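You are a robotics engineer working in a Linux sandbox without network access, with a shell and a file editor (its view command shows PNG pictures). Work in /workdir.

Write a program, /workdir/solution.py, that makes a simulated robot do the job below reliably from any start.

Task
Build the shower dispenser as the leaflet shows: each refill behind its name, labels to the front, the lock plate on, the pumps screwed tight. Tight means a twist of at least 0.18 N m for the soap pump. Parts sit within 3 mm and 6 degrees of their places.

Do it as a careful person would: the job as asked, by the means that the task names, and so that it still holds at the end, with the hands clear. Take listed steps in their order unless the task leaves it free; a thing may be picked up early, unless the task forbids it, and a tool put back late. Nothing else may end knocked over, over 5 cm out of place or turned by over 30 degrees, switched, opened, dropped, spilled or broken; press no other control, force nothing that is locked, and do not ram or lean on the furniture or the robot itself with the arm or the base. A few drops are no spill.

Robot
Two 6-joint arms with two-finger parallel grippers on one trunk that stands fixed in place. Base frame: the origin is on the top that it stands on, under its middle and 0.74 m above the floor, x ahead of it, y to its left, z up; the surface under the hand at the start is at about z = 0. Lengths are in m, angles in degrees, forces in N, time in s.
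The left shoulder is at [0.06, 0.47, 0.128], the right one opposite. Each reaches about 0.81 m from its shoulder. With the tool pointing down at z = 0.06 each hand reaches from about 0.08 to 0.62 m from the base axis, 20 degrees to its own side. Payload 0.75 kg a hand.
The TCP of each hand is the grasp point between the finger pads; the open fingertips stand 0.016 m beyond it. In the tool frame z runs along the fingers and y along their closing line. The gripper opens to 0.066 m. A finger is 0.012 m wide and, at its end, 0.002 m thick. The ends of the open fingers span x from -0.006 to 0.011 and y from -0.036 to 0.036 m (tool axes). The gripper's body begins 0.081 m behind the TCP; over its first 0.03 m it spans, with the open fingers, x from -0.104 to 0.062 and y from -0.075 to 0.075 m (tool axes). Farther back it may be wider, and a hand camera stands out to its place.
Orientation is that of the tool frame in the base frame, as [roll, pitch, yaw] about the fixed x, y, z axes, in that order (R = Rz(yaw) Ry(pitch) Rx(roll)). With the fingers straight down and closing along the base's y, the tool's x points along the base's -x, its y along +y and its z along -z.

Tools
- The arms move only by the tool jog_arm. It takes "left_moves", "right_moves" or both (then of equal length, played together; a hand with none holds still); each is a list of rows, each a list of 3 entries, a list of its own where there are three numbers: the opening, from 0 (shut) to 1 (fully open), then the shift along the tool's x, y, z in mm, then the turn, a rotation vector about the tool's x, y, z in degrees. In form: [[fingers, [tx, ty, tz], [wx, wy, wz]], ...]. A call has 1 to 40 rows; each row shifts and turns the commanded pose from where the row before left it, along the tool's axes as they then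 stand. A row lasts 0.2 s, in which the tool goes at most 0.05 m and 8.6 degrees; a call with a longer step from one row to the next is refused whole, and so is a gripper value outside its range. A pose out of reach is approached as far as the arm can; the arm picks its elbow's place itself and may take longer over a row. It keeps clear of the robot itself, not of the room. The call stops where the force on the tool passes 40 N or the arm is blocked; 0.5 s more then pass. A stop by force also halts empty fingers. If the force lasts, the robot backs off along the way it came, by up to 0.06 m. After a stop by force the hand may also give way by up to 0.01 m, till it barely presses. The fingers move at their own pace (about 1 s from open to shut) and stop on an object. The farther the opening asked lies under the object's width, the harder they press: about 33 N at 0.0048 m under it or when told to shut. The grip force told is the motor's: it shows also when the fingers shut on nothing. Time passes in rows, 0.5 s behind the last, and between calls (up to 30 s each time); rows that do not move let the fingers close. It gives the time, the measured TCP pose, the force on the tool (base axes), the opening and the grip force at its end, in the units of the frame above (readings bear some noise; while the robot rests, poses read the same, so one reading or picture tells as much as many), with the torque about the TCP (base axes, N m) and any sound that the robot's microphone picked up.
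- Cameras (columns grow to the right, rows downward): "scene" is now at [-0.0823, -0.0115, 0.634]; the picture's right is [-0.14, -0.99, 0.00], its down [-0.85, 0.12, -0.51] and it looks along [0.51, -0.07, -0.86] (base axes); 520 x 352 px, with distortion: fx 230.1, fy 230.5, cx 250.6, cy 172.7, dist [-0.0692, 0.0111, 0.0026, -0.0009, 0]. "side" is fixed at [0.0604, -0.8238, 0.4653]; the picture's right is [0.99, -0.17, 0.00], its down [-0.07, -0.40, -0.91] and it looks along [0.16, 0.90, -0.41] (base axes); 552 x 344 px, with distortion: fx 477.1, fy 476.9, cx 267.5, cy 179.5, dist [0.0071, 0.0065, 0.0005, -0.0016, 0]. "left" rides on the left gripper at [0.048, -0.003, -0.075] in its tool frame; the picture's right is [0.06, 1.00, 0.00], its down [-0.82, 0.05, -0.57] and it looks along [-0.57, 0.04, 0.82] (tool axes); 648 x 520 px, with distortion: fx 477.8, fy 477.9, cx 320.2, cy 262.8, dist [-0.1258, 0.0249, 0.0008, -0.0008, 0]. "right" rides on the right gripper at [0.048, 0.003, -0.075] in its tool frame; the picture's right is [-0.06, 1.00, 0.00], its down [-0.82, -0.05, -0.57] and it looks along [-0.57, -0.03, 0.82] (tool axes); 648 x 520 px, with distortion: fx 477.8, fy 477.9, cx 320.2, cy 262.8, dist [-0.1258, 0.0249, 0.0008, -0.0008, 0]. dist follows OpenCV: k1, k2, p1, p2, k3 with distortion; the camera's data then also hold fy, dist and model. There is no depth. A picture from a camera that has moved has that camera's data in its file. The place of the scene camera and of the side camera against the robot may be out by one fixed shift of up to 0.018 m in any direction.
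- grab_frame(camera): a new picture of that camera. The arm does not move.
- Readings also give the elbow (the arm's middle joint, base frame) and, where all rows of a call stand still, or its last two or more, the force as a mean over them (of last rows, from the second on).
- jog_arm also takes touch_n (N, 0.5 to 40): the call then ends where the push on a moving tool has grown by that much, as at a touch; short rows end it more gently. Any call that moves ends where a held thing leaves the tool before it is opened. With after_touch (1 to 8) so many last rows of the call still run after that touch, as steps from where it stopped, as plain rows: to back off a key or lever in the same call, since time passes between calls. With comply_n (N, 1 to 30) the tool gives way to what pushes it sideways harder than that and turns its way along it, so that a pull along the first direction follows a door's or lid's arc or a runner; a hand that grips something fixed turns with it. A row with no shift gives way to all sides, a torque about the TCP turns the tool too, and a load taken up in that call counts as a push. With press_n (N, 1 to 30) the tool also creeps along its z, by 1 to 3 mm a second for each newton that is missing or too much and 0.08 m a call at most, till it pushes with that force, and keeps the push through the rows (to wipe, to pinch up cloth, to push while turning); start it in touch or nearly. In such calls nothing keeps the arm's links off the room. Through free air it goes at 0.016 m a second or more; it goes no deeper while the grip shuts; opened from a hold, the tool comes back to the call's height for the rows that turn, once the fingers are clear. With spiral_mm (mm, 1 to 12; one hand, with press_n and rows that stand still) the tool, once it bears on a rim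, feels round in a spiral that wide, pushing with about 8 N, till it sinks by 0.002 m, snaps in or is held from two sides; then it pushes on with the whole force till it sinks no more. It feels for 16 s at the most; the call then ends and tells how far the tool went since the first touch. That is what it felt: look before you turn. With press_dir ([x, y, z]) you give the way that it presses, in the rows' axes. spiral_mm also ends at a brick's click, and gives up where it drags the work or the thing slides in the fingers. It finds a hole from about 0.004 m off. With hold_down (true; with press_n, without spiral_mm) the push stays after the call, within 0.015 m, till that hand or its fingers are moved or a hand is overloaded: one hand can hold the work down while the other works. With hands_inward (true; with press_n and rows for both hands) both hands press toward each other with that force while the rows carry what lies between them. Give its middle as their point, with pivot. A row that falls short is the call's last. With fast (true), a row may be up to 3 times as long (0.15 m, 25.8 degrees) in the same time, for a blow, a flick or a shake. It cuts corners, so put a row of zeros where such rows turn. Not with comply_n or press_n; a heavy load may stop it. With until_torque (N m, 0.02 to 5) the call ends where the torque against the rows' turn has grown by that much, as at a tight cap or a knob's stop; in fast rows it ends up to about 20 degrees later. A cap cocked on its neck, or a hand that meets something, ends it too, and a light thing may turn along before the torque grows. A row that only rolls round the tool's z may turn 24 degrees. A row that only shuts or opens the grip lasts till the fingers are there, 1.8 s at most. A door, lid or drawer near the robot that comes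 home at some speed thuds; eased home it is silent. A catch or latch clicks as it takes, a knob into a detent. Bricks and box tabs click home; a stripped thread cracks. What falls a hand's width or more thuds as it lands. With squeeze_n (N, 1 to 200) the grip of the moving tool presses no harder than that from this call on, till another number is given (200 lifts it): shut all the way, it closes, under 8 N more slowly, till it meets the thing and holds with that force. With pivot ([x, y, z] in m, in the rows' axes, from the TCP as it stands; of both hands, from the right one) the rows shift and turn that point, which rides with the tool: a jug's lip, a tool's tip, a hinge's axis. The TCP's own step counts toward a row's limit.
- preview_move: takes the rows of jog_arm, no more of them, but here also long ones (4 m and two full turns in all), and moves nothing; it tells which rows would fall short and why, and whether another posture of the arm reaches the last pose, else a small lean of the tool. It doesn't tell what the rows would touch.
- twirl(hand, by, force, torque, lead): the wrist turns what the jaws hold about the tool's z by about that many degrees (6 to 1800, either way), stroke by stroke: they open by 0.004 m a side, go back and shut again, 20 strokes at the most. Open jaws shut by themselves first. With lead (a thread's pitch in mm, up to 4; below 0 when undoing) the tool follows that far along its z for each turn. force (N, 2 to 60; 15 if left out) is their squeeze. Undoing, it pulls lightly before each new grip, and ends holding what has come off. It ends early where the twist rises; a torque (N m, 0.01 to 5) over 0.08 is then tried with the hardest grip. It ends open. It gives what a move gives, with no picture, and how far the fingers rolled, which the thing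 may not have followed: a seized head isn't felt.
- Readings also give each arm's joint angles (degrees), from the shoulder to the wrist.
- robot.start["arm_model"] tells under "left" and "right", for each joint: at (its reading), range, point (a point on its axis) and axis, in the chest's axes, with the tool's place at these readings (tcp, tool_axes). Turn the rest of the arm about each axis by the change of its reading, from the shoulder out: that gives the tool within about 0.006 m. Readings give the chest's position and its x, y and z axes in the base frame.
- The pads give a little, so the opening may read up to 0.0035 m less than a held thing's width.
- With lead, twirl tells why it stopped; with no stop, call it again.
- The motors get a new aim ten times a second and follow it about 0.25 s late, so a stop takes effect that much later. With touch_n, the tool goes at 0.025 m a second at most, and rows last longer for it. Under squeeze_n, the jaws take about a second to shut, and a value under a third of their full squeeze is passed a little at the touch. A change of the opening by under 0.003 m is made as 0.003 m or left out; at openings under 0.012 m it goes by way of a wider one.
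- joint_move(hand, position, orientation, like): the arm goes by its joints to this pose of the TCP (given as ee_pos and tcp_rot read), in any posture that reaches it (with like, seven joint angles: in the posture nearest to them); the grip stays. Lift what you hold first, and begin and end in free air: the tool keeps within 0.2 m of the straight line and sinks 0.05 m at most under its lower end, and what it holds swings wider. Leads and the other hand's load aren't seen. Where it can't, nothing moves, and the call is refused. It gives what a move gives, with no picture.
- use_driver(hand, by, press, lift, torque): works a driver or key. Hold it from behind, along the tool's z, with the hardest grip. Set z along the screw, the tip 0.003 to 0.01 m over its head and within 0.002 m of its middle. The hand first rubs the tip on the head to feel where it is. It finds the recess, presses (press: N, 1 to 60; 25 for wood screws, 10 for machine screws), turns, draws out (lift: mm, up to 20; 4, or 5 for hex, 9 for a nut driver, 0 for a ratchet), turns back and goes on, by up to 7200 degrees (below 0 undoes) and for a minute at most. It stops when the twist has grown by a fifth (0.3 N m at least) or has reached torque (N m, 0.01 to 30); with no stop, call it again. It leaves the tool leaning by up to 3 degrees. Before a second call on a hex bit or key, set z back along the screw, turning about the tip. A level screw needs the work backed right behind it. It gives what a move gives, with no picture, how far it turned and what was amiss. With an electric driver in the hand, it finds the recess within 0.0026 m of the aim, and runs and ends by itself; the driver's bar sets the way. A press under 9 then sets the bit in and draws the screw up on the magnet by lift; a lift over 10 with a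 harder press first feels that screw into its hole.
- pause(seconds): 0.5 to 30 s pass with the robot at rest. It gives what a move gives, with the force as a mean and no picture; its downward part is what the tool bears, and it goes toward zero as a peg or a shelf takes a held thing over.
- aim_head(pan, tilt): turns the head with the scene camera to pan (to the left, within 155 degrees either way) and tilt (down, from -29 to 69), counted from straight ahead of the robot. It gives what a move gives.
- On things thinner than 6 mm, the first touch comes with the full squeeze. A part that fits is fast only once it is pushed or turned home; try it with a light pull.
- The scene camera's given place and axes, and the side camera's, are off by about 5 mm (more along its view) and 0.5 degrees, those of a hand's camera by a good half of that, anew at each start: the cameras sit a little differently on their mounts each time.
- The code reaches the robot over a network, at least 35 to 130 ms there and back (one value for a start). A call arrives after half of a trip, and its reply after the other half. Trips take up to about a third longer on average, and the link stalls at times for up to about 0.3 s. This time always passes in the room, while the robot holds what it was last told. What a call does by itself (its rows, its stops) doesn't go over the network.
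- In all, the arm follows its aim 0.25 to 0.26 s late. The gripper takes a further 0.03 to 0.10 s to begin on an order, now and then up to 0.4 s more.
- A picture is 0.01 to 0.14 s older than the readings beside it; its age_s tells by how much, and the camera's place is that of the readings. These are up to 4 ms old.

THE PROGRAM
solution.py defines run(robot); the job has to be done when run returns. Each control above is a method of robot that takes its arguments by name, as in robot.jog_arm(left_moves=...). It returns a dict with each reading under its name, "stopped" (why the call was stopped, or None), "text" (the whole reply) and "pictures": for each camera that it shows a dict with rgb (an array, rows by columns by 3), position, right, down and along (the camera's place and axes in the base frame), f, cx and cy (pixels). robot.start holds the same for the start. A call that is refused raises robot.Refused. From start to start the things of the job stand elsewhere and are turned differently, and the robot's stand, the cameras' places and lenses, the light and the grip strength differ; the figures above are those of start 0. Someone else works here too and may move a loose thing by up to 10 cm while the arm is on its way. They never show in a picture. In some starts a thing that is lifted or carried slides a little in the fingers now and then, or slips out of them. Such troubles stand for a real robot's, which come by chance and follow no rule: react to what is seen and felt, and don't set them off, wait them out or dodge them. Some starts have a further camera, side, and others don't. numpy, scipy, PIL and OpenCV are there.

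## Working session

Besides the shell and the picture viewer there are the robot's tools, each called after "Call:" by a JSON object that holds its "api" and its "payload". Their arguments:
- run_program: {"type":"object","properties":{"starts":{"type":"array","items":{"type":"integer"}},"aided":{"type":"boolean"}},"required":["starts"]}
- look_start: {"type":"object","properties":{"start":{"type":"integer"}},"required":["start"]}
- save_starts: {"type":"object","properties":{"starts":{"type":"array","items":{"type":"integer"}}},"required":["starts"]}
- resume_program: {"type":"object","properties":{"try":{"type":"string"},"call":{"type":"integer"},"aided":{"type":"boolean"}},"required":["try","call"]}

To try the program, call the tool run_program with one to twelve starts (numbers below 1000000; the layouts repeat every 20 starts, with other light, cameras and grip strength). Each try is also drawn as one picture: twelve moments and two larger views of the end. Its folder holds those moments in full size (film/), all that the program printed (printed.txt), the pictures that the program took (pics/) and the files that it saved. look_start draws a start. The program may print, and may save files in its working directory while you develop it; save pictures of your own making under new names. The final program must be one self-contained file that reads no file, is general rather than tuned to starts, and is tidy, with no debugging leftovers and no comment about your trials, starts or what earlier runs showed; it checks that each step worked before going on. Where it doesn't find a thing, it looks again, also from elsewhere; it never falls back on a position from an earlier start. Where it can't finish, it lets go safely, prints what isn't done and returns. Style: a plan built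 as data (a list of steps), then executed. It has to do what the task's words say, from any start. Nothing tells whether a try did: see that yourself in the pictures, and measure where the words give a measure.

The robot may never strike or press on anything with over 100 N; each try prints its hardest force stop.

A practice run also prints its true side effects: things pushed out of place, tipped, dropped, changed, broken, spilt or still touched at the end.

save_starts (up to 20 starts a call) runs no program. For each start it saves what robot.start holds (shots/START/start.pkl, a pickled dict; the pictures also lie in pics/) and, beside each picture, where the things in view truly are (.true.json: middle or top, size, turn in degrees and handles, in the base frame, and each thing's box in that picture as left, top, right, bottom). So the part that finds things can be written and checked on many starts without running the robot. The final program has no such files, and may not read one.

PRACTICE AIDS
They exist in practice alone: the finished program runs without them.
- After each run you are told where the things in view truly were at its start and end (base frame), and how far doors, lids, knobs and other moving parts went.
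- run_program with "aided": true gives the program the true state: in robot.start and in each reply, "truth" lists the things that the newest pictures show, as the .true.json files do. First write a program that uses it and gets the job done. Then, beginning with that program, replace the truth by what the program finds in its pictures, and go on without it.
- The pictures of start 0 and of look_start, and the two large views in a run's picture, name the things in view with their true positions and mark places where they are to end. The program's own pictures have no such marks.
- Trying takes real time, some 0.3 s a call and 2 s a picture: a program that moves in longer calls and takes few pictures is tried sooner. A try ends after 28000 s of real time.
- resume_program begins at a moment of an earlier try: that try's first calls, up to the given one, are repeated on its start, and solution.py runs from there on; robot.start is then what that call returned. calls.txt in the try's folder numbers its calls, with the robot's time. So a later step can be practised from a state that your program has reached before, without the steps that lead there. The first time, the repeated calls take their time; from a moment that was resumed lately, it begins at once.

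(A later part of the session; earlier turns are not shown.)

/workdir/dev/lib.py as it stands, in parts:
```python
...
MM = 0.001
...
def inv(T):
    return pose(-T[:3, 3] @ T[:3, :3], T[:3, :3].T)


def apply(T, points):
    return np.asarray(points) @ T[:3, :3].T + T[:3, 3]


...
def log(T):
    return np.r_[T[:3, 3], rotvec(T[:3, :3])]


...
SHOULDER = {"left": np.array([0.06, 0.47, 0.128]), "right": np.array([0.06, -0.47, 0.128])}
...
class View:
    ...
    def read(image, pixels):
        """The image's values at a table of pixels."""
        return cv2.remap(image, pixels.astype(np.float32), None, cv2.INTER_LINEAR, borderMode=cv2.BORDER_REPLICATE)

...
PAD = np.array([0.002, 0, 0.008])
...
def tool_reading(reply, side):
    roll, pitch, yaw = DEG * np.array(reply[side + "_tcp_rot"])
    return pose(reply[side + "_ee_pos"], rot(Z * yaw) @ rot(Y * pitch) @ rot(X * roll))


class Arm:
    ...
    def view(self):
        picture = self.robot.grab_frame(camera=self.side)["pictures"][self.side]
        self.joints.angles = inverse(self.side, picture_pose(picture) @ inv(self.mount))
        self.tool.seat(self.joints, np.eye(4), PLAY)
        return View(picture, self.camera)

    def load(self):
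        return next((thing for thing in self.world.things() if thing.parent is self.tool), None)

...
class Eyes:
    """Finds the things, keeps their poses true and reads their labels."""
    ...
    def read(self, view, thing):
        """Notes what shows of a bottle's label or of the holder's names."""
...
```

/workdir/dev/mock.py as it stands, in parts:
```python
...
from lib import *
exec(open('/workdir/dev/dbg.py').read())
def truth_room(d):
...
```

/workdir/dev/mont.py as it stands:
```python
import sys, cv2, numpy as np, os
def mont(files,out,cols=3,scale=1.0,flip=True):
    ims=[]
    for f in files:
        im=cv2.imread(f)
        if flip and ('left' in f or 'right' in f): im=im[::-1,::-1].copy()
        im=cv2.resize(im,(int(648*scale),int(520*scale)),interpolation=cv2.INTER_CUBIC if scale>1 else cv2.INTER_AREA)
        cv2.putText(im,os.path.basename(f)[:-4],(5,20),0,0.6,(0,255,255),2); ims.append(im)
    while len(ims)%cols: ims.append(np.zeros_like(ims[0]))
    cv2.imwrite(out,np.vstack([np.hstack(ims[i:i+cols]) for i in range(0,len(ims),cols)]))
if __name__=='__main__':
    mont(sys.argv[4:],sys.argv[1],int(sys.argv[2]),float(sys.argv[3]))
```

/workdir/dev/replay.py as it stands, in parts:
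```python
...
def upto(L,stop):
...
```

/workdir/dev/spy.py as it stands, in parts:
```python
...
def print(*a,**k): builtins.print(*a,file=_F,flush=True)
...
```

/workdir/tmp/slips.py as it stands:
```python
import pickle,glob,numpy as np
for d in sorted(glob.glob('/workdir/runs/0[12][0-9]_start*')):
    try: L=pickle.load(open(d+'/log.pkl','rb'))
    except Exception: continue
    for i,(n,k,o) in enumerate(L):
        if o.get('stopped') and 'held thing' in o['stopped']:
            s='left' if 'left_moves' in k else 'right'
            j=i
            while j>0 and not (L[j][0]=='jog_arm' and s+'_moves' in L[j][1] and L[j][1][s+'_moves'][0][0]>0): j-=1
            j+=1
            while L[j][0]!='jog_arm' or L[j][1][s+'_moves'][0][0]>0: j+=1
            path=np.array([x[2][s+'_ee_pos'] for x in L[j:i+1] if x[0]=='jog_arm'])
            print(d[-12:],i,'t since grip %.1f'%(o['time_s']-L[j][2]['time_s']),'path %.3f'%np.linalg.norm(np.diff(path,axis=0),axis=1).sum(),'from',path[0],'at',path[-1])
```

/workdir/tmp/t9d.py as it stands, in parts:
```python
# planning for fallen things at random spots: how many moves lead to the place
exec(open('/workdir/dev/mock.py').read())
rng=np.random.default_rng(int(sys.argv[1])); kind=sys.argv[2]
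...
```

```bash
cd /workdir; python dev/sm.py 022 | cut -c1-900 | grep -v "^low" | head -120
```

```text
== 022_start14

#33 body-l0 >None !#46 DROP body wash at [202.93 141.93  27.04]! !#50 LANDED 0.0205 [('body wash refill', [0.199, 0.142, 0.06], -173.0, 0)]! !put the body wash behind its name: the body wash slipped out of the fingers! D:body wash 0.87 D:body wash+ 0.81 
#67 body-l50 !# 79 jog_arm STOP stopped in row 4 (left hand): the held thing left the tool; the commanded pose is now the me! !put the body wash behind its name: the body wash slipped out of the fingers! D:body wash 0.85 D:body wash+ 0.72 
#94 body-r40 >hold v0.9 P 0 
#137 cond-l30 >hold v1.1 P 23 P 0 
#202 sham-l10 >hold v0.7 0 
#239 lock-r0 >hold !#257 DROP lock plate at [380.23 -84.7  148.64]! !#261 LANDED 0.0 [('lock plate', [0.379, -0.083, 0.117], 98.0, 0)]! !put the lock plate on: the lock plate slipped out of the fingers! D:lock plate 0.82 D:lock plate+ 0.88 
#269 pump-r20 >sham v1.1 !#286 DROP pump at [370.11  -6.45 145.95]! !#290 LANDED 0.0 [('soap pump', [0.296, -0.356, 0.07], 22.0, 2), ('soap pump', [0.356, -0.332, 0.07], 22.0, 2),! !set a pump on the shampoo: the pump slipped out of the fingers! D:pump 0.75 D:pump+ 0.71 l139 l289 r535 l690 l742(0.05..0.21,max0.22) l830(0.07..0.15,max0.16) l905(0.04..0.11,max0.18) l993(0.10..0.13,max0.16) l1079(0.08..0.13,max0.18) r1167(0.07..0.11,max0.19) r1254(0.09..0.16,max0.19) r1262(0.18..0.56,max0.56) r1263(0.26..0.55,max0.58)T 
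#729 pump-r10 >cond v0.8 -0 r323 r645 r699 r746(0.07..0.12,max0.18) r791(0.10..0.57,max0.57) r793(0.59..0.60,max0.74)T 
#896 pump-r0 >body v0.6 -0 r315 r637 r700 r729(0.11..0.65,max0.65)T !The dispenser is built.! !END calls 996 cpu 195!
== 022_start16

#41 sham-l30 D:pump stand 0.85 !put the shampoo behind its name: the pump stand has been moved! D:pump stand 0.85 
#51 sham-l30 >hold v1.0 P 1 
#95 cond-l10 >hold v1.1 P !#113 DROP conditioner at [304.52 -36.34  67.66]! !#117 LANDED 0.0 [('conditioner refill', [0.345, -0.076, 0.064], 30.0, 90)]! !put the conditioner behind its name: the conditioner slipped out of the fingers! D:conditioner 0.55 D:conditioner 0.57 D:conditioner 0.55 D:conditioner+ 0.88 
#132 cond-r50 >None -1 
#165 cond-r0 >hold v0.7 2 
#206 body-l10 >hold v0.7 0 
#254 lock-l10 >hold v0.8 P !#282 DROP lock plate at [301.85 -38.25 144.62]! !#286 LANDED 0.0 [('lock plate', [0.307, -0.041, 0.117], -87.0, 0)]! !put the lock plate on: the lock plate slipped out of the fingers! D:lock plate 0.75 D:lock plate+ 0.86 
#294 pump-r20 !#305 DROP pump at [ 256.39 -276.42   44.95]! !#309 LANDED 0.0191 [('soap pump', [0.135, -0.321, 0.07], 14.0, 2), ('soap pump', [0.197, -0.305, 0.07], 14.0, ! !set a pump on the body wash: the pump slipped out of the fingers! D:pump 0.86 D:pump+ 0.74 
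#318 pump-r20 >body v1.6 1 l270 l600 l700 l729(0.09..0.48,max0.48)T 
#426 pump-r10 !set a pump on the conditioner: the pump is not where it was! D:pump 0.84 D:pump+ 0.79 
#439 pump-r0 >cond v0.7 0 r322 r644 r700 r727(0.09..0.48,max0.48)T 
#532 pump-r20 >sham v1.4 1 r321 r643 r701 r728(0.07..0.42,max0.42)T !The dispenser is built.! !END calls 629 cpu 222!
== 022_start17

#46 sham-r30 >hold v0.6 !#71 DROP shampoo at [ 305.32 -149.64   47.35]! !#75 LANDED 0.0207 [('shampoo refill', [0.302, -0.15, 0.074], 91.0, 0)]! !put the shampoo behind its name: the shampoo slipped out of the fingers! D:shampoo 0.84 D:shampoo+ 0.93 
#86 cond-l20 >hold v0.5 -0 
#130 body-l0 >hold v0.4 0 
#171 lock-r0 !# 190 jog_arm STOP stopped in row 4 (right hand): the held thing left the tool; the commanded pose is now the ! !put the lock plate on: the lock plate slipped out of the fingers! D:lock plate 0.85 D:lock plate+ 0.84 
#198 lock-r0 >hold !#212 DROP lock plate at [297.76 -68.69 151.48]! !#216 LANDED 0.0 [('lock plate', [0.299, -0.07, 0.117], 92.0, 0)]! !put the lock plate on: the lock plate slipped out of the fingers! D:lock plate 0.78 D:lock plate+ 0.86 
#224 pump-r20 !# 233 jog_arm STOP stopped in row 8 (right hand): the held thing left the tool; the commanded pose is now the ! !set a pump on the body wash: the pump slipped out of the fingers! D:pump 0.86 D:pump+ 0.70 
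#241 pump-r20 >body !#254 DROP pump at [ 250.76 -357.54  161.3 ]! !#258 LANDED 0.0 [('soap pump', [0.186, -0.342, 0.07], -8.0, 4), ('soap pump', [0.262, -0.452, 0.013], -111.0, ! !set a pump on the body wash: the pump slipped out of the fingers! D:pump 0.80 D:pump+ 0.70 
#264 pump-r20 >body v1.4 -1 r323 r645 r700 r730(0.04..0.55,max0.55)T 
#372 pump-r10 >cond v1.0 0 r322 r644 r700 r728(0.10..0.44,max0.44)T 
#464 pump-r90 >None -0 
#495 pump-r50 >sham v3.3 P 7 P 0 r313 r643 r701 r728(0.07..0.47,max0.47)T !The dispenser is built.! !END calls 618 cpu 222!
== 022_start19

#50 sham-l30 >hold v0.5 -1 
#82 cond-l10 >hold v0.5 !#101 DROP conditioner at [373.95  -5.88  50.4 ]! !#105 LANDED 0.0205 [('conditioner refill', [0.375, -0.004, 0.075], 89.0, 0)]! !put the conditioner behind its name: the conditioner slipped out of the fingers! D:conditioner 0.88 D:conditioner+ 0.94 
#116 body-l10 >hold v0.7 0 
#159 lock-l10 >hold !#174 DROP lock plate at [292.79   2.52 198.39]! !# 175 heard: thud! !#178 LANDED 0.0 [('lock plate', [0.312, 0.009, 0.003], -90.0, 0)]! !put the lock plate on: the lock plate slipped out of the fingers! D:lock plate 0.57 D:lock plate 0.58 D:lock plate 0.58 D:lock plate+ 0.97 !put the lock plate on: no grasp leads there! !put the lock plate on: no grasp leads there! !put the lock plate on: no grasp leads there! !put the lock plate on: no grasp leads there! !put the lock plate on: no grasp leads there! !put the lock plate on: no grasp leads there! !put the lock plate on: no grasp leads there! !FAILED put the lock plate on! D:leaflet 0.92 D:holder 0.77 D:pump stand 0.86 D:lock plate 0.57 D:lock plate 0.56 D:lock plate 0.59 D:lock plate 0.18 D:lock plate 0.56 !put the lock plate on: no grasp leads there! !put the lock plate on: no grasp leads there! !put the lock plate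 o
== 022_start5

#42 sham-l10 >hold v0.6 -0 
#73 cond-l10 >hold v0.5 2 
#122 body-l0 >hold !#136 DROP body wash at [267.95  80.63  52.59]! !#140 LANDED 0.0205 [('body wash refill', [0.266, 0.079, 0.074], 72.0, 0)]! !put the body wash behind its name: the body wash slipped out of the fingers! D:body wash 0.82 D:body wash+ 0.78 
#151 lock-l30 >hold v1.9 P !# 173 jog_arm STOP stopped in row 4 (left hand): the held thing left the tool; the commanded pose is now the m! !put the lock plate on: the lock plate slipped out of the fingers! D:lock plate 0.66 D:lock plate+ 0.79 !put the lock plate on: no grasp leads there! !put the lock plate on: no grasp leads there! !put the lock plate on: no grasp leads there! !put the lock plate on: no grasp leads there! !put the lock plate on: no grasp leads there! !put the lock plate on: no grasp leads there! !put the lock plate on: no grasp leads there! !FAILED put the lock plate on! D:leaflet 0.93 D:holder 0.81 D:pump stand 0.88 D:lock plate 0.67 
#202 lock-l0 >hold !#221 DROP lock plate at [273.21   7.39 194.6 ]! !#225 LANDED 0.0 [('lock plate', [0.272, 0.035, 0.061], 150.0, 104)]! !put the lock plate on: the lock plate slipped out of the fingers! D:lock plate 0.44 D:lock plate 0.42 D:lock plate 0.43 D:lock plate+ 0.40 D:lock plate+ 0.44 D:lock plate+ 0.70 
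#239 lock-r20 !put the lock plate on: the lock plate is not where it was! D:lock plate 0.44 D:lock plate 0.43 D:lock plate 0.43 D:lock plate+ 0.33 D:lock plate+ 0.76 
#257 lock-r30 !put the lock plate on: the lock plate is not where it was! D:lock plate 0.44 D:lock plate 0.40 D:lock plate 0.41 D:lock plate+ 0.43 D:lock plate+ 0.50 D:lock plate+ 0.50 D:lock plate+ 0.60 
#279 lock-l30 !put the lock plate on: the lock plate is not where it was! D:lock plate 0.44 D:lock plate 0.44 D:lock plate 0.44 D:lock plate+ 0.69 
#293 lock-l20 !put the lock plate on: the lock plate is not where it was! D:lock plate 0.40 D:lock plate 0.42 D:lock plate 0.44 D:lock plate+ 0.41 D:lock plate+ 0.71 
#311 lock-l30 !put the lock plate on: the lock plate is not where it was! D:lock plate 0.42 D:lock plate 0.42 D:lock plate 0.41 D:lock plate+ 0.35 D:lock plate+ 0.63 
#329 lock-r40 !put the lock plate on: the lock plate is not where it was! D:lock plate 0.42 D:lock plate 0.43 D:lock plate 0.41 D:lock plate+ 0.86 
#348 lock-r10 !put the lock plate on: the lock plate is not where it was! !FAILED put the lock plate on! D:lock plate 0.45 D:lock plate 0.44 D:lock plate 0.42 D:lock plate+ 0.87 D:leaflet 0.96 D:holder 0.77 D:pump stand 0.89 D:lock plate 0.42 D:lock plate 0.41 D:lock plate 0.44 D:lock plate 0.40 D:lock plate 0.28 D:lock plate 0.58 
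#399 lock-r0 !put the lock plate on: the lock plate is not where it was! D:lock plate 0.42 D:lock plate 0.41 D:lock plate 0.43 D:lock plate+ 0.51 D:lock plate+ 0.17 D:lock plate+ 0.68 
#422 lock-r40 !put the lock plate on: the lock plate is not where it was! D:lock plate 0.41 D:lock plate 0.42 D:lock plate 0.43 D:lock plate+ 0.88 !put the lock plate on: no grasp leads there! !put the lock plate on: no grasp leads there! !put the lock plate on: no grasp leads there! !put the lock plate on: no grasp leads there! !put the lock plate on: no grasp leads there! !put the lock plate on: no grasp leads there! !FAILED put the lock plate on! !Not done: put the lock plate on; set a pump on the body wash; screw the body wash pump tight; set a pump on th! !END calls 442 cpu 1182!
== 022_start6

#45 body-r40 >hold v1.0 P !#71 DROP body wash at [ 411.05 -193.97  103.4 ]! !# 72 heard: thud! !#75 LANDED 0.0 [('body wash refill', [0.466, -0.087, 0.024], 95.0, 90)]! !put the body wash behind its name: the body wash slipped out of the fingers! D:body wash 0.75 D:body wash+ 0.53 D:body wash+ 0.56 D:body wash+ 0.51 D:body wash+ 0.50 
#91 body-l50 >None -0 
#129 body-r0 >hold v0.5 -0 
#164 cond-l20 >hold v1.9 P -0 
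#211 sham-l10 !# 224 jog_arm STOP stopped in row 4 (left hand): the held thing left the tool; the commanded pose is now the m! !put the shampoo behind its name: the shampoo slipped out of the fingers! D:shampoo 0.71 D:shampoo+ 0.94 
#235 sham-l10 >hold v0.6 3 
#270 lock-r0 >hold !#287 DROP lock plate at [341.38 -74.94 151.05]! !#291 LANDED 0.0 [('lock plate', [0.351, -0.079, 0.117], -96.0, 0)]! !put the lock plate on: the lock plate slipped out of the fingers! D:lock plate 0.77 D:lock plate+ 0.81 
#299 pump-r20 >sham v1.3 !#315 DROP pump at [351.89   1.31 145.38]! !#319 LANDED 0.0 [('soap pump', [0.281, -0.345, 0.07], 5.0, 2), ('soap pump', [0.353, 0.0, 0.11], -88.0, 0), ('! !set a pump on the shampoo: the pump slipped out of the fingers! D:pump 0.81 D:pump+ 0.82 r314 r644 r699 r728(0.10..0.59,max0.59)T 
#394 pump-r0 >cond v0.6 -0 r315 r637 r700 r729(0.10..0.50,max0.50)T 
#484 pump-r0 >body v0.6 -1 r323 r653 r700 r728(0.12..0.46,max0.46)T !The dispenser is built.! !END calls 585 cpu 230!
```

```bash
cd /workdir && python tmp/slips.py | grep 022; python - <<'E'
import pickle,numpy as np
for d,i,s in (('022_start14',79,'left'),('022_start17',190,'right'),('022_start17',233,'right'),('022_start5',173,'left'),('022_start6',224,'left')):
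    L=pickle.load(open('runs/'+d+'/log.pkl','rb')); print(d)
    for n,k,o in L[i-3:i+2]:
        if n=='jog_arm' and s+'_moves' in k: print('  ',len(k[s+'_moves']),k[s+'_moves'][0][0],o['time_s'],o[s+'_ee_pos'],o[s+'_opening'],o[s+'_finger_force'],o[s+'_ft_force'],(o['stopped'] or '')[:50])
E
sed -n '/^#159/,/^#19[0-9]/p' runs/022_start19/spy.txt | cut -c1-200 | head -24;  sed -n '/^#151/,/^#202/p' runs/022_start5/spy.txt | cut -c1-200 | grep -v "no grasp" | head -34
```

```text
/022_start14 79 t since grip 1.8 path 0.033 from [0.2042 0.1478 0.0834] at [0.2031 0.1466 0.1167]
/022_start17 190 t since grip 2.0 path 0.029 from [ 0.1708 -0.0856  0.0274] at [ 0.171  -0.0874  0.056 ]
/022_start17 233 t since grip 2.4 path 0.077 from [ 0.1963 -0.3349  0.1064] at [ 0.1951 -0.3373  0.1831]
s/022_start5 173 t since grip 10.7 path 0.354 from [0.1065 0.0324 0.0275] at [0.3062 0.03   0.201 ]
s/022_start6 224 t since grip 1.8 path 0.031 from [0.4063 0.1616 0.0877] at [0.4044 0.1622 0.1188]
022_start14
   4 0.9969696969696968 161.4 [0.2027, 0.1474, 0.0827] 0.0655 0.0 [5.1, -6.5, -3.0] 
   2 0.9969696969696968 162.4 [0.2041, 0.1479, 0.083] 0.0655 0.1 [6.0, -6.4, -2.5] 
   2 0.0 163.8 [0.2042, 0.1478, 0.0834] 0.0475 33.0 [6.0, -5.5, 0.2] 
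   4 0.0 165.6 [0.2031, 0.1466, 0.1167] 0.0207 30.5 [0.2, 0.0, -0.5] stopped in row 4 (left hand): the held thing left 
   2 0.5863636363636363 167.2 [0.2032, 0.1466, 0.1167] 0.0383 0.1 [0.0, 1.9, -0.1] 
022_start17
   2 0.8999999999999999 304.9 [0.1712, -0.0837, 0.0293] 0.0596 0.0 [1.6, 1.1, 2.7] 
   2 0.8999999999999999 305.9 [0.1711, -0.0849, 0.0284] 0.0596 0.0 [0.4, 2.3, 2.0] 
   2 0.0 307.2 [0.1708, -0.0856, 0.0274] 0.0414 23.9 [0.2, 2.6, 3.3] 
   4 0.0 309.2 [0.171, -0.0874, 0.056] 0.0 18.5 [-0.3, -2.5, 0.3] stopped in row 4 (right hand): the held thing left
   5 0.0 310.8 [0.1705, -0.0901, 0.0932] 0.0 19.1 [0.1, 0.1, -3.7] 
022_start17
   4 0.7393939393939393 395.3 [0.1963, -0.3351, 0.1071] 0.049 0.0 [0.8, 2.1, 2.1] 
   2 0.0 396.7 [0.1963, -0.3349, 0.1064] 0.0302 24.2 [-1.4, -0.7, 2.4] 
   8 0.0 399.1 [0.1951, -0.3373, 0.1831] 0.0 17.4 [0.2, 0.1, 1.0] stopped in row 8 (right hand): the held thing left
   5 0.0 400.7 [0.1996, -0.3238, 0.2236] 0.0 17.4 [-2.5, -4.2, -3.9] 
022_start5
   5 0.0 322.6 [0.3062, 0.03, 0.201] 0.0 20.8 [1.5, -2.3, 1.5] stopped in row 4 (left hand): the held thing left 
   5 0.0 324.2 [0.3118, 0.0489, 0.2359] 0.0 21.3 [0.0, -0.3, -3.2] 
022_start6
   2 0.9969696969696968 463.7 [0.4052, 0.1642, 0.0854] 0.0656 0.0 [-5.1, 3.9, -0.4] 
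   2 0.9969696969696968 464.8 [0.4058, 0.1632, 0.0862] 0.0656 0.1 [-0.3, 0.1, -4.0] 
   2 0.0 466.2 [0.4063, 0.1616, 0.0877] 0.0476 32.8 [1.3, -0.7, 0.1] 
   4 0.0 468.0 [0.4044, 0.1622, 0.1188] 0.0206 32.9 [-2.5, 1.7, -1.1] stopped in row 4 (left hand): the held thing left 
   2 0.5848484848484847 469.6 [0.4041, 0.1622, 0.1189] 0.0384 0.0 [-1.3, 1.4, 0.2] 
#159   see holde 0.49 *body  0.70{-1.5 -1.4 0.2 0.1 t0/0} condi 0.83
#159 t=269 cpu=50 STEP put the lock plate on
#159  pick lock plate left tilt 10
#164   see *lock  0.75{-1.8 -1.4 -0.0 0.1 t0/0} holde 0.85 pump  0.29
#168   see *lock  0.74{-1.7 -1.4 0.0 0.1 t0/0} holde 0.91 pump  0.40
#172   see *lock  0.72{-1.6 -1.7 0.8 -0.1 t1/1} holde 0.93
#172   picked 0.0414 in hand [-0.4  -0.09  0.29 -0.73 -0.2   0.18]
#172  set_down lock plate on holder [374.71  -5.99 113.6 ]
#174 DROP lock plate at [292.79   2.52 198.39]
  # 175 heard: thud
#178 LANDED 0.0 [('lock plate', [0.312, 0.009, 0.003], -90.0, 0)]
put the lock plate on: the lock plate slipped out of the fingers
#181   detect lock plate 0.57 ('holder', array([375.05,   1.75, 118.86]), '', 0)
#183   see holde 0.81 pump  0.75 pump 0.85 pump 0.88 shamp 0.73 body  0.74 condi 0.83 pump 0.88
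#183   detect lock plate 0.58 (None, array([305.57,   2.81,   7.42]), '', 2)
#185   see body  0.80 condi 0.82 pump 0.89 holde 0.77 pump  0.81 pump 0.86 pump 0.83 shamp 0.78
#185   detect lock plate 0.58 ('holder', array([377.32,   4.63, 116.56]), '', 1)
#188   see holde 0.63 pump  0.65 pump 0.74 pump 0.67 pump 0.86 body  0.88 shamp 0.88 condi 0.89
#188   detect lock plate+ 0.97 (None, array([312.46,  10.77,   4.99]), '', 1)
put the lock plate on: no grasp leads there
put the lock plate on: no grasp leads there
put the lock plate on: no grasp leads there
put the lock plate on: no grasp leads there
put the lock plate on: no grasp leads there
#151   see holde 0.66 *body  0.89{2.4 1.8 -0.5 -0.2 t0/0} lock  0.88 condi 0.88 shamp 0.85
#151 t=290 cpu=55 STEP see the shampoo label in front
#151 t=290 cpu=55 STEP see the conditioner label in front
#151 t=290 cpu=55 STEP see the body wash label in front
#151 t=290 cpu=55 STEP put the lock plate on
#151  pick lock plate left tilt 30
#156   see *lock  0.70{2.3 1.1 0.1 -0.4 t0/0}
#160   see *lock  0.63{2.3 1.1 0.1 -0.4 t0/0}
#166   see *lock  0.72{2.2 0.9 -0.2 -0.3 t1/1}
#166   picked 0.0413 in hand [-1.35  0.02 -0.59 -0.12  0.03  0.15]
#166  set_down lock plate on holder [242.9    4.51 113.54]
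#170   see *lock  0.75{2.4 1.1 0.2 -0.6 t2/1} *holde 0.97{2.9 1.5 -0.1 -0.5 t0/0}
#171   vague 1.92
#171   peek
  # 173 jog_arm STOP stopped in row 4 (left hand): the held thing left the tool; the commanded pose is now the measured one
put the lock plate on: the lock plate slipped out of the fingers
#178   detect lock plate 0.66 (None, array([340.53, -13.41,   9.72]), '', 5)
#180   see holde 0.55 shamp 0.86 condi 0.97
#180   detect lock plate+ 0.79 (None, array([350.54, -14.98,   1.51]), '', 1)
FAILED put the lock plate on
#182 t=353 cpu=94 STEP clear the hands
#182 t=353 cpu=94 STEP see the right fingers
#184   see pump 0.78 shamp 0.77 body  0.64 condi 0.75 pump 0.74 pump 0.73
#184   detect leaflet 0.93 (None, array([504.76,  47.97, 105.24]), '', 29)
#184   detect holder 0.81 (None, array([239.31,   2.08,  71.22]), '', 1)
#184   detect pump stand 0.88 (None, array([ 143.47, -221.34,   37.36]), '', 2)
#184   detect lock plate 0.67 (None, array([336.82, -14.85,  13.59]), '', 5)
#185 t=378 cpu=110 STEP see the left fingers
#187 t=396 cpu=110 STEP look over the pumps
#189   see condi 0.94 holde 0.74 lock  0.78 *pump  0.81{2.1 -1.1 0.1 1.7 t0/0} shamp 0.88 pump 0.77 pump 0.78 pump 0.69
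#191   see holde 0.85 shamp 0.88 *pump  0.89{1.7 -0.3 0.1 1.7 t0/0} pump 0.81 pump 0.64 pump 0.84
#191 t=406 cpu=116 STEP look over the holder
#193   see lock  0.78 condi 0.90 body  0.81 *holde 0.67{-1.7 0.4 -0.0 0.1 t0/0} shamp 0.83
#195   see lock  0.85 condi 0.91 body  0.83 *holde 0.74{-1.4 0.4 -0.0 0.1 t0/0}
```

```bash
cd /workdir && cat > tmp/slide.py <<'E'
# true pad point in the held thing's frame, from truth and readings, relative to the first look after the grip
import sys,glob; sys.path.insert(0,'/workdir/dev')
from lib import *
exec(open('/workdir/dev/dbg.py').read())
for d in sorted(glob.glob('/workdir/runs/019*')+glob.glob('/workdir/runs/02*')):
    L=pickle.load(open(d+'/log.pkl','rb')); last={}; out=[]; ref={}
    for i,(n,k,o) in enumerate(L):
        if n=='jog_arm':
            for s in SHOULDER:
                if s+'_moves' in k:
                    was=last.get(s,(1,))[0]; last[s]=(k[s+'_moves'][0][0],o)
                    if last[s][0]==0 and was>0:
                        if ref.get(s) and len(ref[s][2])>1: out.append('%s%s'%(ref[s][0][:4],ref[s][2]))
                        ref[s]=None; tr=[t for _,_,oo in L[:i] for t in oo.get('truth',[])][-30:]
                        p=apply(tool_reading(o,s),PAD); w=o[s+'_opening']
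                        nm='refill' if w>.044 else 'lock plate' if w>.036 else 'soap pump'
                        c=[t for t in tr if nm in t['name']]
                        if c:
                            t=min(c[::-1],key=lambda t:np.linalg.norm((t['centre']-p)[:2])); ref[s]=(t['name'],p[2]-t['centre'][2],[])
        if n=='grab_frame' and k['camera'] in last and last[k['camera']][0]==0 and ref.get(k['camera']):
            s=k['camera']; p=apply(tool_reading(last[s][1],s),PAD); c=[t for t in o['truth'] if t['name']==ref[s][0]]
            if c:
                t=min(c,key=lambda t:np.linalg.norm(t['centre']-p)); ref[s][2].append(round((p[2]-t['centre'][2]-ref[s][1])/MM))
    print(d[-11:],' '.join(out).replace(', ',','))
E
python tmp/slide.py | cut -c1-330
```

```text
/019_start1 sham[1,0,0,0] sham[-1,2,2,2,2,1] cond[0,2,2,1] lock[0,0,0,0] body[0,-2,-2,-2] soap[1,8,8,8] soap[0,3,2,2] soap[1,1,0,0]
019_start15 sham[1,9,9,9] cond[0,4,4,3] body[0,5,5,4] body[0,0,0,0] lock[0,-1,-1,-2] soap[0,1,0,0] soap[0,1,1,1] soap[0,27,28,27] soap[0,0,0,0]
/019_start2 body[0,5,4,4,4,4] cond[0,2,2,1] sham[0,0,0,0] soap[1,1,1,1] soap[0,1,1,1] soap[0,1,1,1]
/019_start3 cond[1,1,1,0] cond[0,17,17,17] cond[0,-2,-3,-3] sham[0,3,3,3,3,3,3,3,3,4,3,3,3,3,3,3,3,3,3,3,3,4,3,3,3,3,3,7,6,6] sham[1,3,2,2,3,2,2,2,3,3,2,3,2,2,3,3,2,2,3,3,3,2,2,2,5,5,4,9,8,8] body[0,0,0,-1] soap[0,4,4,4] soap[7,7,7,7] soap[0,4,4,4]
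020_start10 body[1,-1,-1,-1,-1,-1] cond[1,-3,-3,-3,-3,-4] sham[1,0,0,1,0,-1] lock[0,0,0,0,1,1] soap[-1,-17,-17,-15] soap[1,-3,-3,-4] soap[0,0,0,0]
020_start11 cond[0,8,9,8,8,8] body[0,5,5,4,5,4] lock[4,4,4,4] lock[0,0,0,1,1,2] soap[0,2,2,3,3,3,3,3,2,2] sham[24,25,24,24] soap[0,1,1,1] soap[0,0,0,0,-1,0] soap[0,0,-1,-1]
020_start12 body[1,-7,-7,-7] cond[0,-2,-2,-3] lock[0,0,0,0,0,0] sham[1,-1,0,-1,-1,-1] soap[1,14,14,14,18,17] soap[1,3,3,2] soap[0,0,0,-1]
/020_start4 body[1,14,14,14] cond[1,2,2,2] sham[1,2,2,1,1,0] soap[0,1,1,-1] soap[0,-1,-1,-2] soap[0,0,0,-1] soap[1,0,-1,-1] soap[0,0,1,-1] soap[0,0,0,-1] lock[0,2,2,3,2,2] soap[-2,2,2,4] soap[-2,3,3,4] soap[0,-4,-3,-3]
/020_start7 sham[0,1,1,1,2,1] cond[0,6,6,6,7,6] body[0,0,0,0] lock[0,1,1,1,1,1] soap[1,-3,-2,-3,-3,-3,-2,-3,-3,-3,-3,-4,-3,-4,-1,-1,-2] soap[-1,-3,-4,-4] soap[1,4,4,4,4,4]
/020_start8 body[1,9,8,7] cond[0,4,3,2] sham[1,1,2,1,2,1] lock[0,4,4,4,4,4] soap[-2,23,22,23] soap[-1,15,14,14,14,14,13,14] soap[0,3,3,3]
021_start13 sham[0,4,4,4,3,3] cond[0,3,2,1] soap[0,39,37,37,21,38,37,37,23,23,58,23,12,23,61,30,12] soap[0,-1,-2,-1,-1,-1,-1,-1] soap[0,-2] soap[0,-1,-1,-1]
021_start14 
021_start16 sham[1,9,10,10,10,10] cond[0,5,5]
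021_start17 
021_start18 body[0,0,0,-1,0,0,0,-1] cond[0,-1,0,-1] sham[0,2,2,1] lock[0,0,0] lock[1,0,0,0,0,-1,-1,-1,-2,-2,-2,-1,-1,-2,-1,-1,-2,-1] soap[1,-1,-2,-1] soap[1,0,1,0]
021_start19 sham[0,-1,-1,-2] cond[0,-1]
022_start14 cond[0,-2,-2,-3,-2,-3,-3,-3,-3,-3] body[0,10,10,10,10,10] soap[0,-5] sham[0,0,-1,-1] soap[0,-3,-3,-3] soap[3,2,2,2]
022_start16 sham[1,10,10,10,10,9] cond[0,5,5] cond[0,18,18,17] body[0,4,4,3] lock[-1,-1,-1,-1,0] cond[0,0,0,-1] soap[0,0,0,0] soap[0,-1,-1,-1] soap[1,0,1,0]
022_start17 sham[1,6,6] cond[0,1,2,1] soap[0,-2,-2,-2] soap[0,-1,0,0] soap[0,-2,-2,-1] soap[0,33,33,33,33,32,33,33,34,34]
022_start19 sham[0,-1,-1,-2] cond[0,1] body[0,1,1,0]
/022_start5 sham[0,-1,-1,-1] cond[0,1,0,1] lock[0,9,9]
/022_start6 body[0,-4,-4,-5] body[0,21,20,20] cond[1,8,7,7,7,6] body[1,1,1,1] soap[1,4] soap[0,-1,0,0] soap[0,-1,-1,0]
```

```bash
cd /workdir && cat > tmp/slide2.py <<'E'
exec(open('/workdir/dev/replay.py').read())
lk=Eyes.look; out=[]
def look(s,arm,*sub):
    th=arm.load(); a=th and apply(inv(th.local),PAD); R=th and th.local[:3,:3]
    o=lk(s,arm,*sub)
    if th:
        d=(apply(inv(th.local),PAD)-a)/MM
        if not out or out[-1][0] is not th: out.append([th])
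        out[-1].append('%.1f'%d[2])
    return o
Eyes.look=look
for n in sys.argv[1:]:
    out.clear(); upto(load(n),1e9); print(n,' '.join(o[0].name[:4]+'['+' '.join(o[1:])+']' for o in out),flush=True)
E
export OMP_NUM_THREADS=1 OPENBLAS_NUM_THREADS=1; (LIB=020 python tmp/slide2.py 020_start11 020_start4 020_start7 020_start8 > tmp/a.txt 2>&1 & LIB=022 python tmp/slide2.py 022_start5 022_start6 022_start17 022_start16 022_start19 > tmp/b.txt 2>&1; wait); cat tmp/a.txt tmp/b.txt | grep -v "^replay" | cut -c1-400; grep -h "picked" runs/019_start3/spy.txt runs/022_start5/spy.txt runs/020_start11/spy.txt| cut -c1-100
```

```text
put the body wash behind its name: no clear way was found
put the body wash behind its name: no clear way was found
put the lock plate on: the lock plate slipped out of the fingers
set a pump on the shampoo: no clear way was found
set a pump on the shampoo: the holder is not where it was
set a pump on the shampoo: the pump doesn't go in
The dispenser is built.
020_start11 body[-0.3 1.2 0.0 0.0 0.1] cond[0.4 6.0 0.0 0.0 0.0] sham[24.1 -0.0 0.0 -0.2] lock[3.6 0.1 -0.0 0.1 -0.4 -0.0 0.1 0.8] pump[-0.8 1.0 1.3 0.4 -0.0 0.0 -0.3 0.1 -0.0 0.0 -0.5] pump[0.7 -0.0 0.0 0.0 0.1] pump[0.1 -0.1 -0.0 -0.3]
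The dispenser is built.
020_start4 body[-0.4 -0.8 -0.0 -0.2] cond[-0.0 -0.1 -0.0 -0.1] sham[-0.0 0.0 -0.0 0.0 -0.2] lock[-0.0 -0.2 -0.1 -0.0 0.2] pump[0.0 -0.0 0.0 -0.7 0.0 -0.0 0.0 -0.8 0.4 0.0 0.0 0.1 0.3 0.0 0.0 -0.4 0.3 -0.0 0.0 -0.5 0.4 -0.0 -0.0 -0.5] pump[-0.1 -0.1 -0.0 -0.0] pump[0.1 0.0 -0.0 -0.1] pump[-0.7 0.0 -0.0 -0.2]
set a pump on the body wash: no clear way was found
set a pump on the body wash: the pump doesn't go in
The dispenser is built.
020_start7 sham[-0.1 -0.0 -0.0 0.0 -0.0] cond[-0.2 2.8 0.2 0.0 0.1] body[-0.3 -0.0 -0.0 -0.2] lock[-1.0 -0.3 -0.0 -0.0 0.1] pump[-0.9 0.5 0.1 0.1 0.0 -0.0 0.0 -0.0 -0.0 -0.0 -0.0 -0.0 -0.1 -0.0 -0.2 -0.1 -0.1] pump[-2.1 -0.1 -0.0 -0.0] pump[0.7 3.3 0.2 -0.0 -0.2]
set a pump on the conditioner: no clear way was found
The dispenser is built.
020_start8 body[-1.5 -0.2 -0.0 0.1] cond[-0.2 0.1 0.0 -0.2] sham[-0.2 0.0 -0.0 0.0 -0.2] lock[-0.5 0.1 -0.1 0.0 -0.1] pump[-1.1 0.0 -0.0 -0.1] pump[-0.6 -0.0 -0.1 0.0 0.1 -0.0 -0.3] pump[-0.7 0.2 0.0 0.1]
022_start5 sham[-0.2 0.0 -0.0 -0.1] cond[-0.4 0.0 0.0 -0.0] body[-0.3]
put the body wash behind its name: the body wash slipped out of the fingers
022_start6 body[-0.3 0.1 -0.0]
put the shampoo behind its name: the shampoo slipped out of the fingers
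022_start17 sham[1.2 -0.1 -0.1]
put the shampoo behind its name: the pump stand has been moved
put the conditioner behind its name: the conditioner slipped out of the fingers
022_start16 sham[-0.0 -0.0 -0.0 0.0 -0.1] cond[-0.2 -0.0]
put the conditioner behind its name: the conditioner slipped out of the fingers
022_start19 sham[1.0 -0.4 -0.0 -0.0] cond[-0.3 0.1]
#51   picked 0.0474 in hand [ 0.5   2.27  2.92  0.71 -0.35 -0.01]
#88   picked 0.0474 in hand [ 0.96 -0.19  2.45 -0.12 -0.14 -0.19]
#109   picked 0.0474 in hand [ 0.23 -0.7   2.58 -0.49  0.06 -0.2 ]
#138   picked 0.0474 in hand [ 0.23  0.09  0.19  0.1  -0.8  -0.07]
#178   picked 0.0474 in hand [-0.01 -1.38  1.4  -0.87  0.02  0.14]
#392   picked 0.0474 in hand [-0.02 -0.71 -0.9  -0.75  0.06  0.22]
#623   picked 0.0474 in hand [-0.32 -0.67 -0.83 -0.65  0.28  0.28]
#826   picked 0.0415 in hand [-0.21 -0.11  0.53 -0.39 -0.07  0.03]
#857   picked 0.0298 in hand [-0.85 -3.45 -0.49 -2.96  0.56 -1.7 ]
#970   picked 0.0301 in hand [ 0.47  0.74 -5.1   0.2  -0.3  -2.76]
#1195   picked 0.0295 in hand [-2.04 -0.91 -0.88 -0.18  1.38  0.95]
#54   picked 0.0475 in hand [ 0.17 -0.42  0.47 -0.27 -0.23 -0.14]
#82   picked 0.0475 in hand [-0.33  0.36  0.93 -0.02  0.15 -0.07]
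#133   picked 0.0475 in hand [0.6  0.18 0.7  0.15 0.07 0.  ]
#166   picked 0.0413 in hand [-1.35  0.02 -0.59 -0.12  0.03  0.15]
#219   picked 0.0413 in hand [ 1.06 -0.09 -1.42  1.01  0.39 -0.12]
#61   picked 0.0476 in hand [-0.17  1.74 -1.37  1.23  0.11  0.03]
#107   picked 0.0476 in hand [ 0.18  0.2  -0.85  0.31 -0.08 -0.05]
#144   picked 0.0476 in hand [ -1.2   -0.25 -23.72  -0.26  -0.63   0.17]
#182   picked 0.0414 in hand [ 2.05 -0.07 -2.6  -0.74  0.58 -0.05]
#208   picked 0.0414 in hand [ 1.08  0.03  0.94  0.29 -0.11  0.07]
#248   picked 0.0291 in hand [-1.2  -5.64  1.73 -3.06  0.86 -0.67]
#307   picked 0.0294 in hand [-0.01  1.99 -1.49  0.65 -0.12  0.49]
#410   picked 0.0297 in hand [-1.   -1.1  -0.04 -1.2   0.65  1.3 ]
#515   picked 0.0297 in hand [-0.47  1.14  0.74  0.44  0.54  0.21]
```

```bash
cd /workdir && ls runs/022_start5/v2[23]*.jpg | tr '\n' ' '; python - <<'E'
import sys; sys.path.insert(0,'dev')
from mont import mont
import glob
f=sorted(glob.glob('runs/022_start5/v2[23]*.jpg'))
mont(f[-3:]+['runs/022_start19/v188.jpg'],'tmp/m.png',2,0.7,False)
E
```

```text
runs/022_start5/v230.jpg runs/022_start5/v232.jpg runs/022_start5/v235.jpg runs/022_start5/v237.jpg runs/022_start5/v239.jpg 
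```

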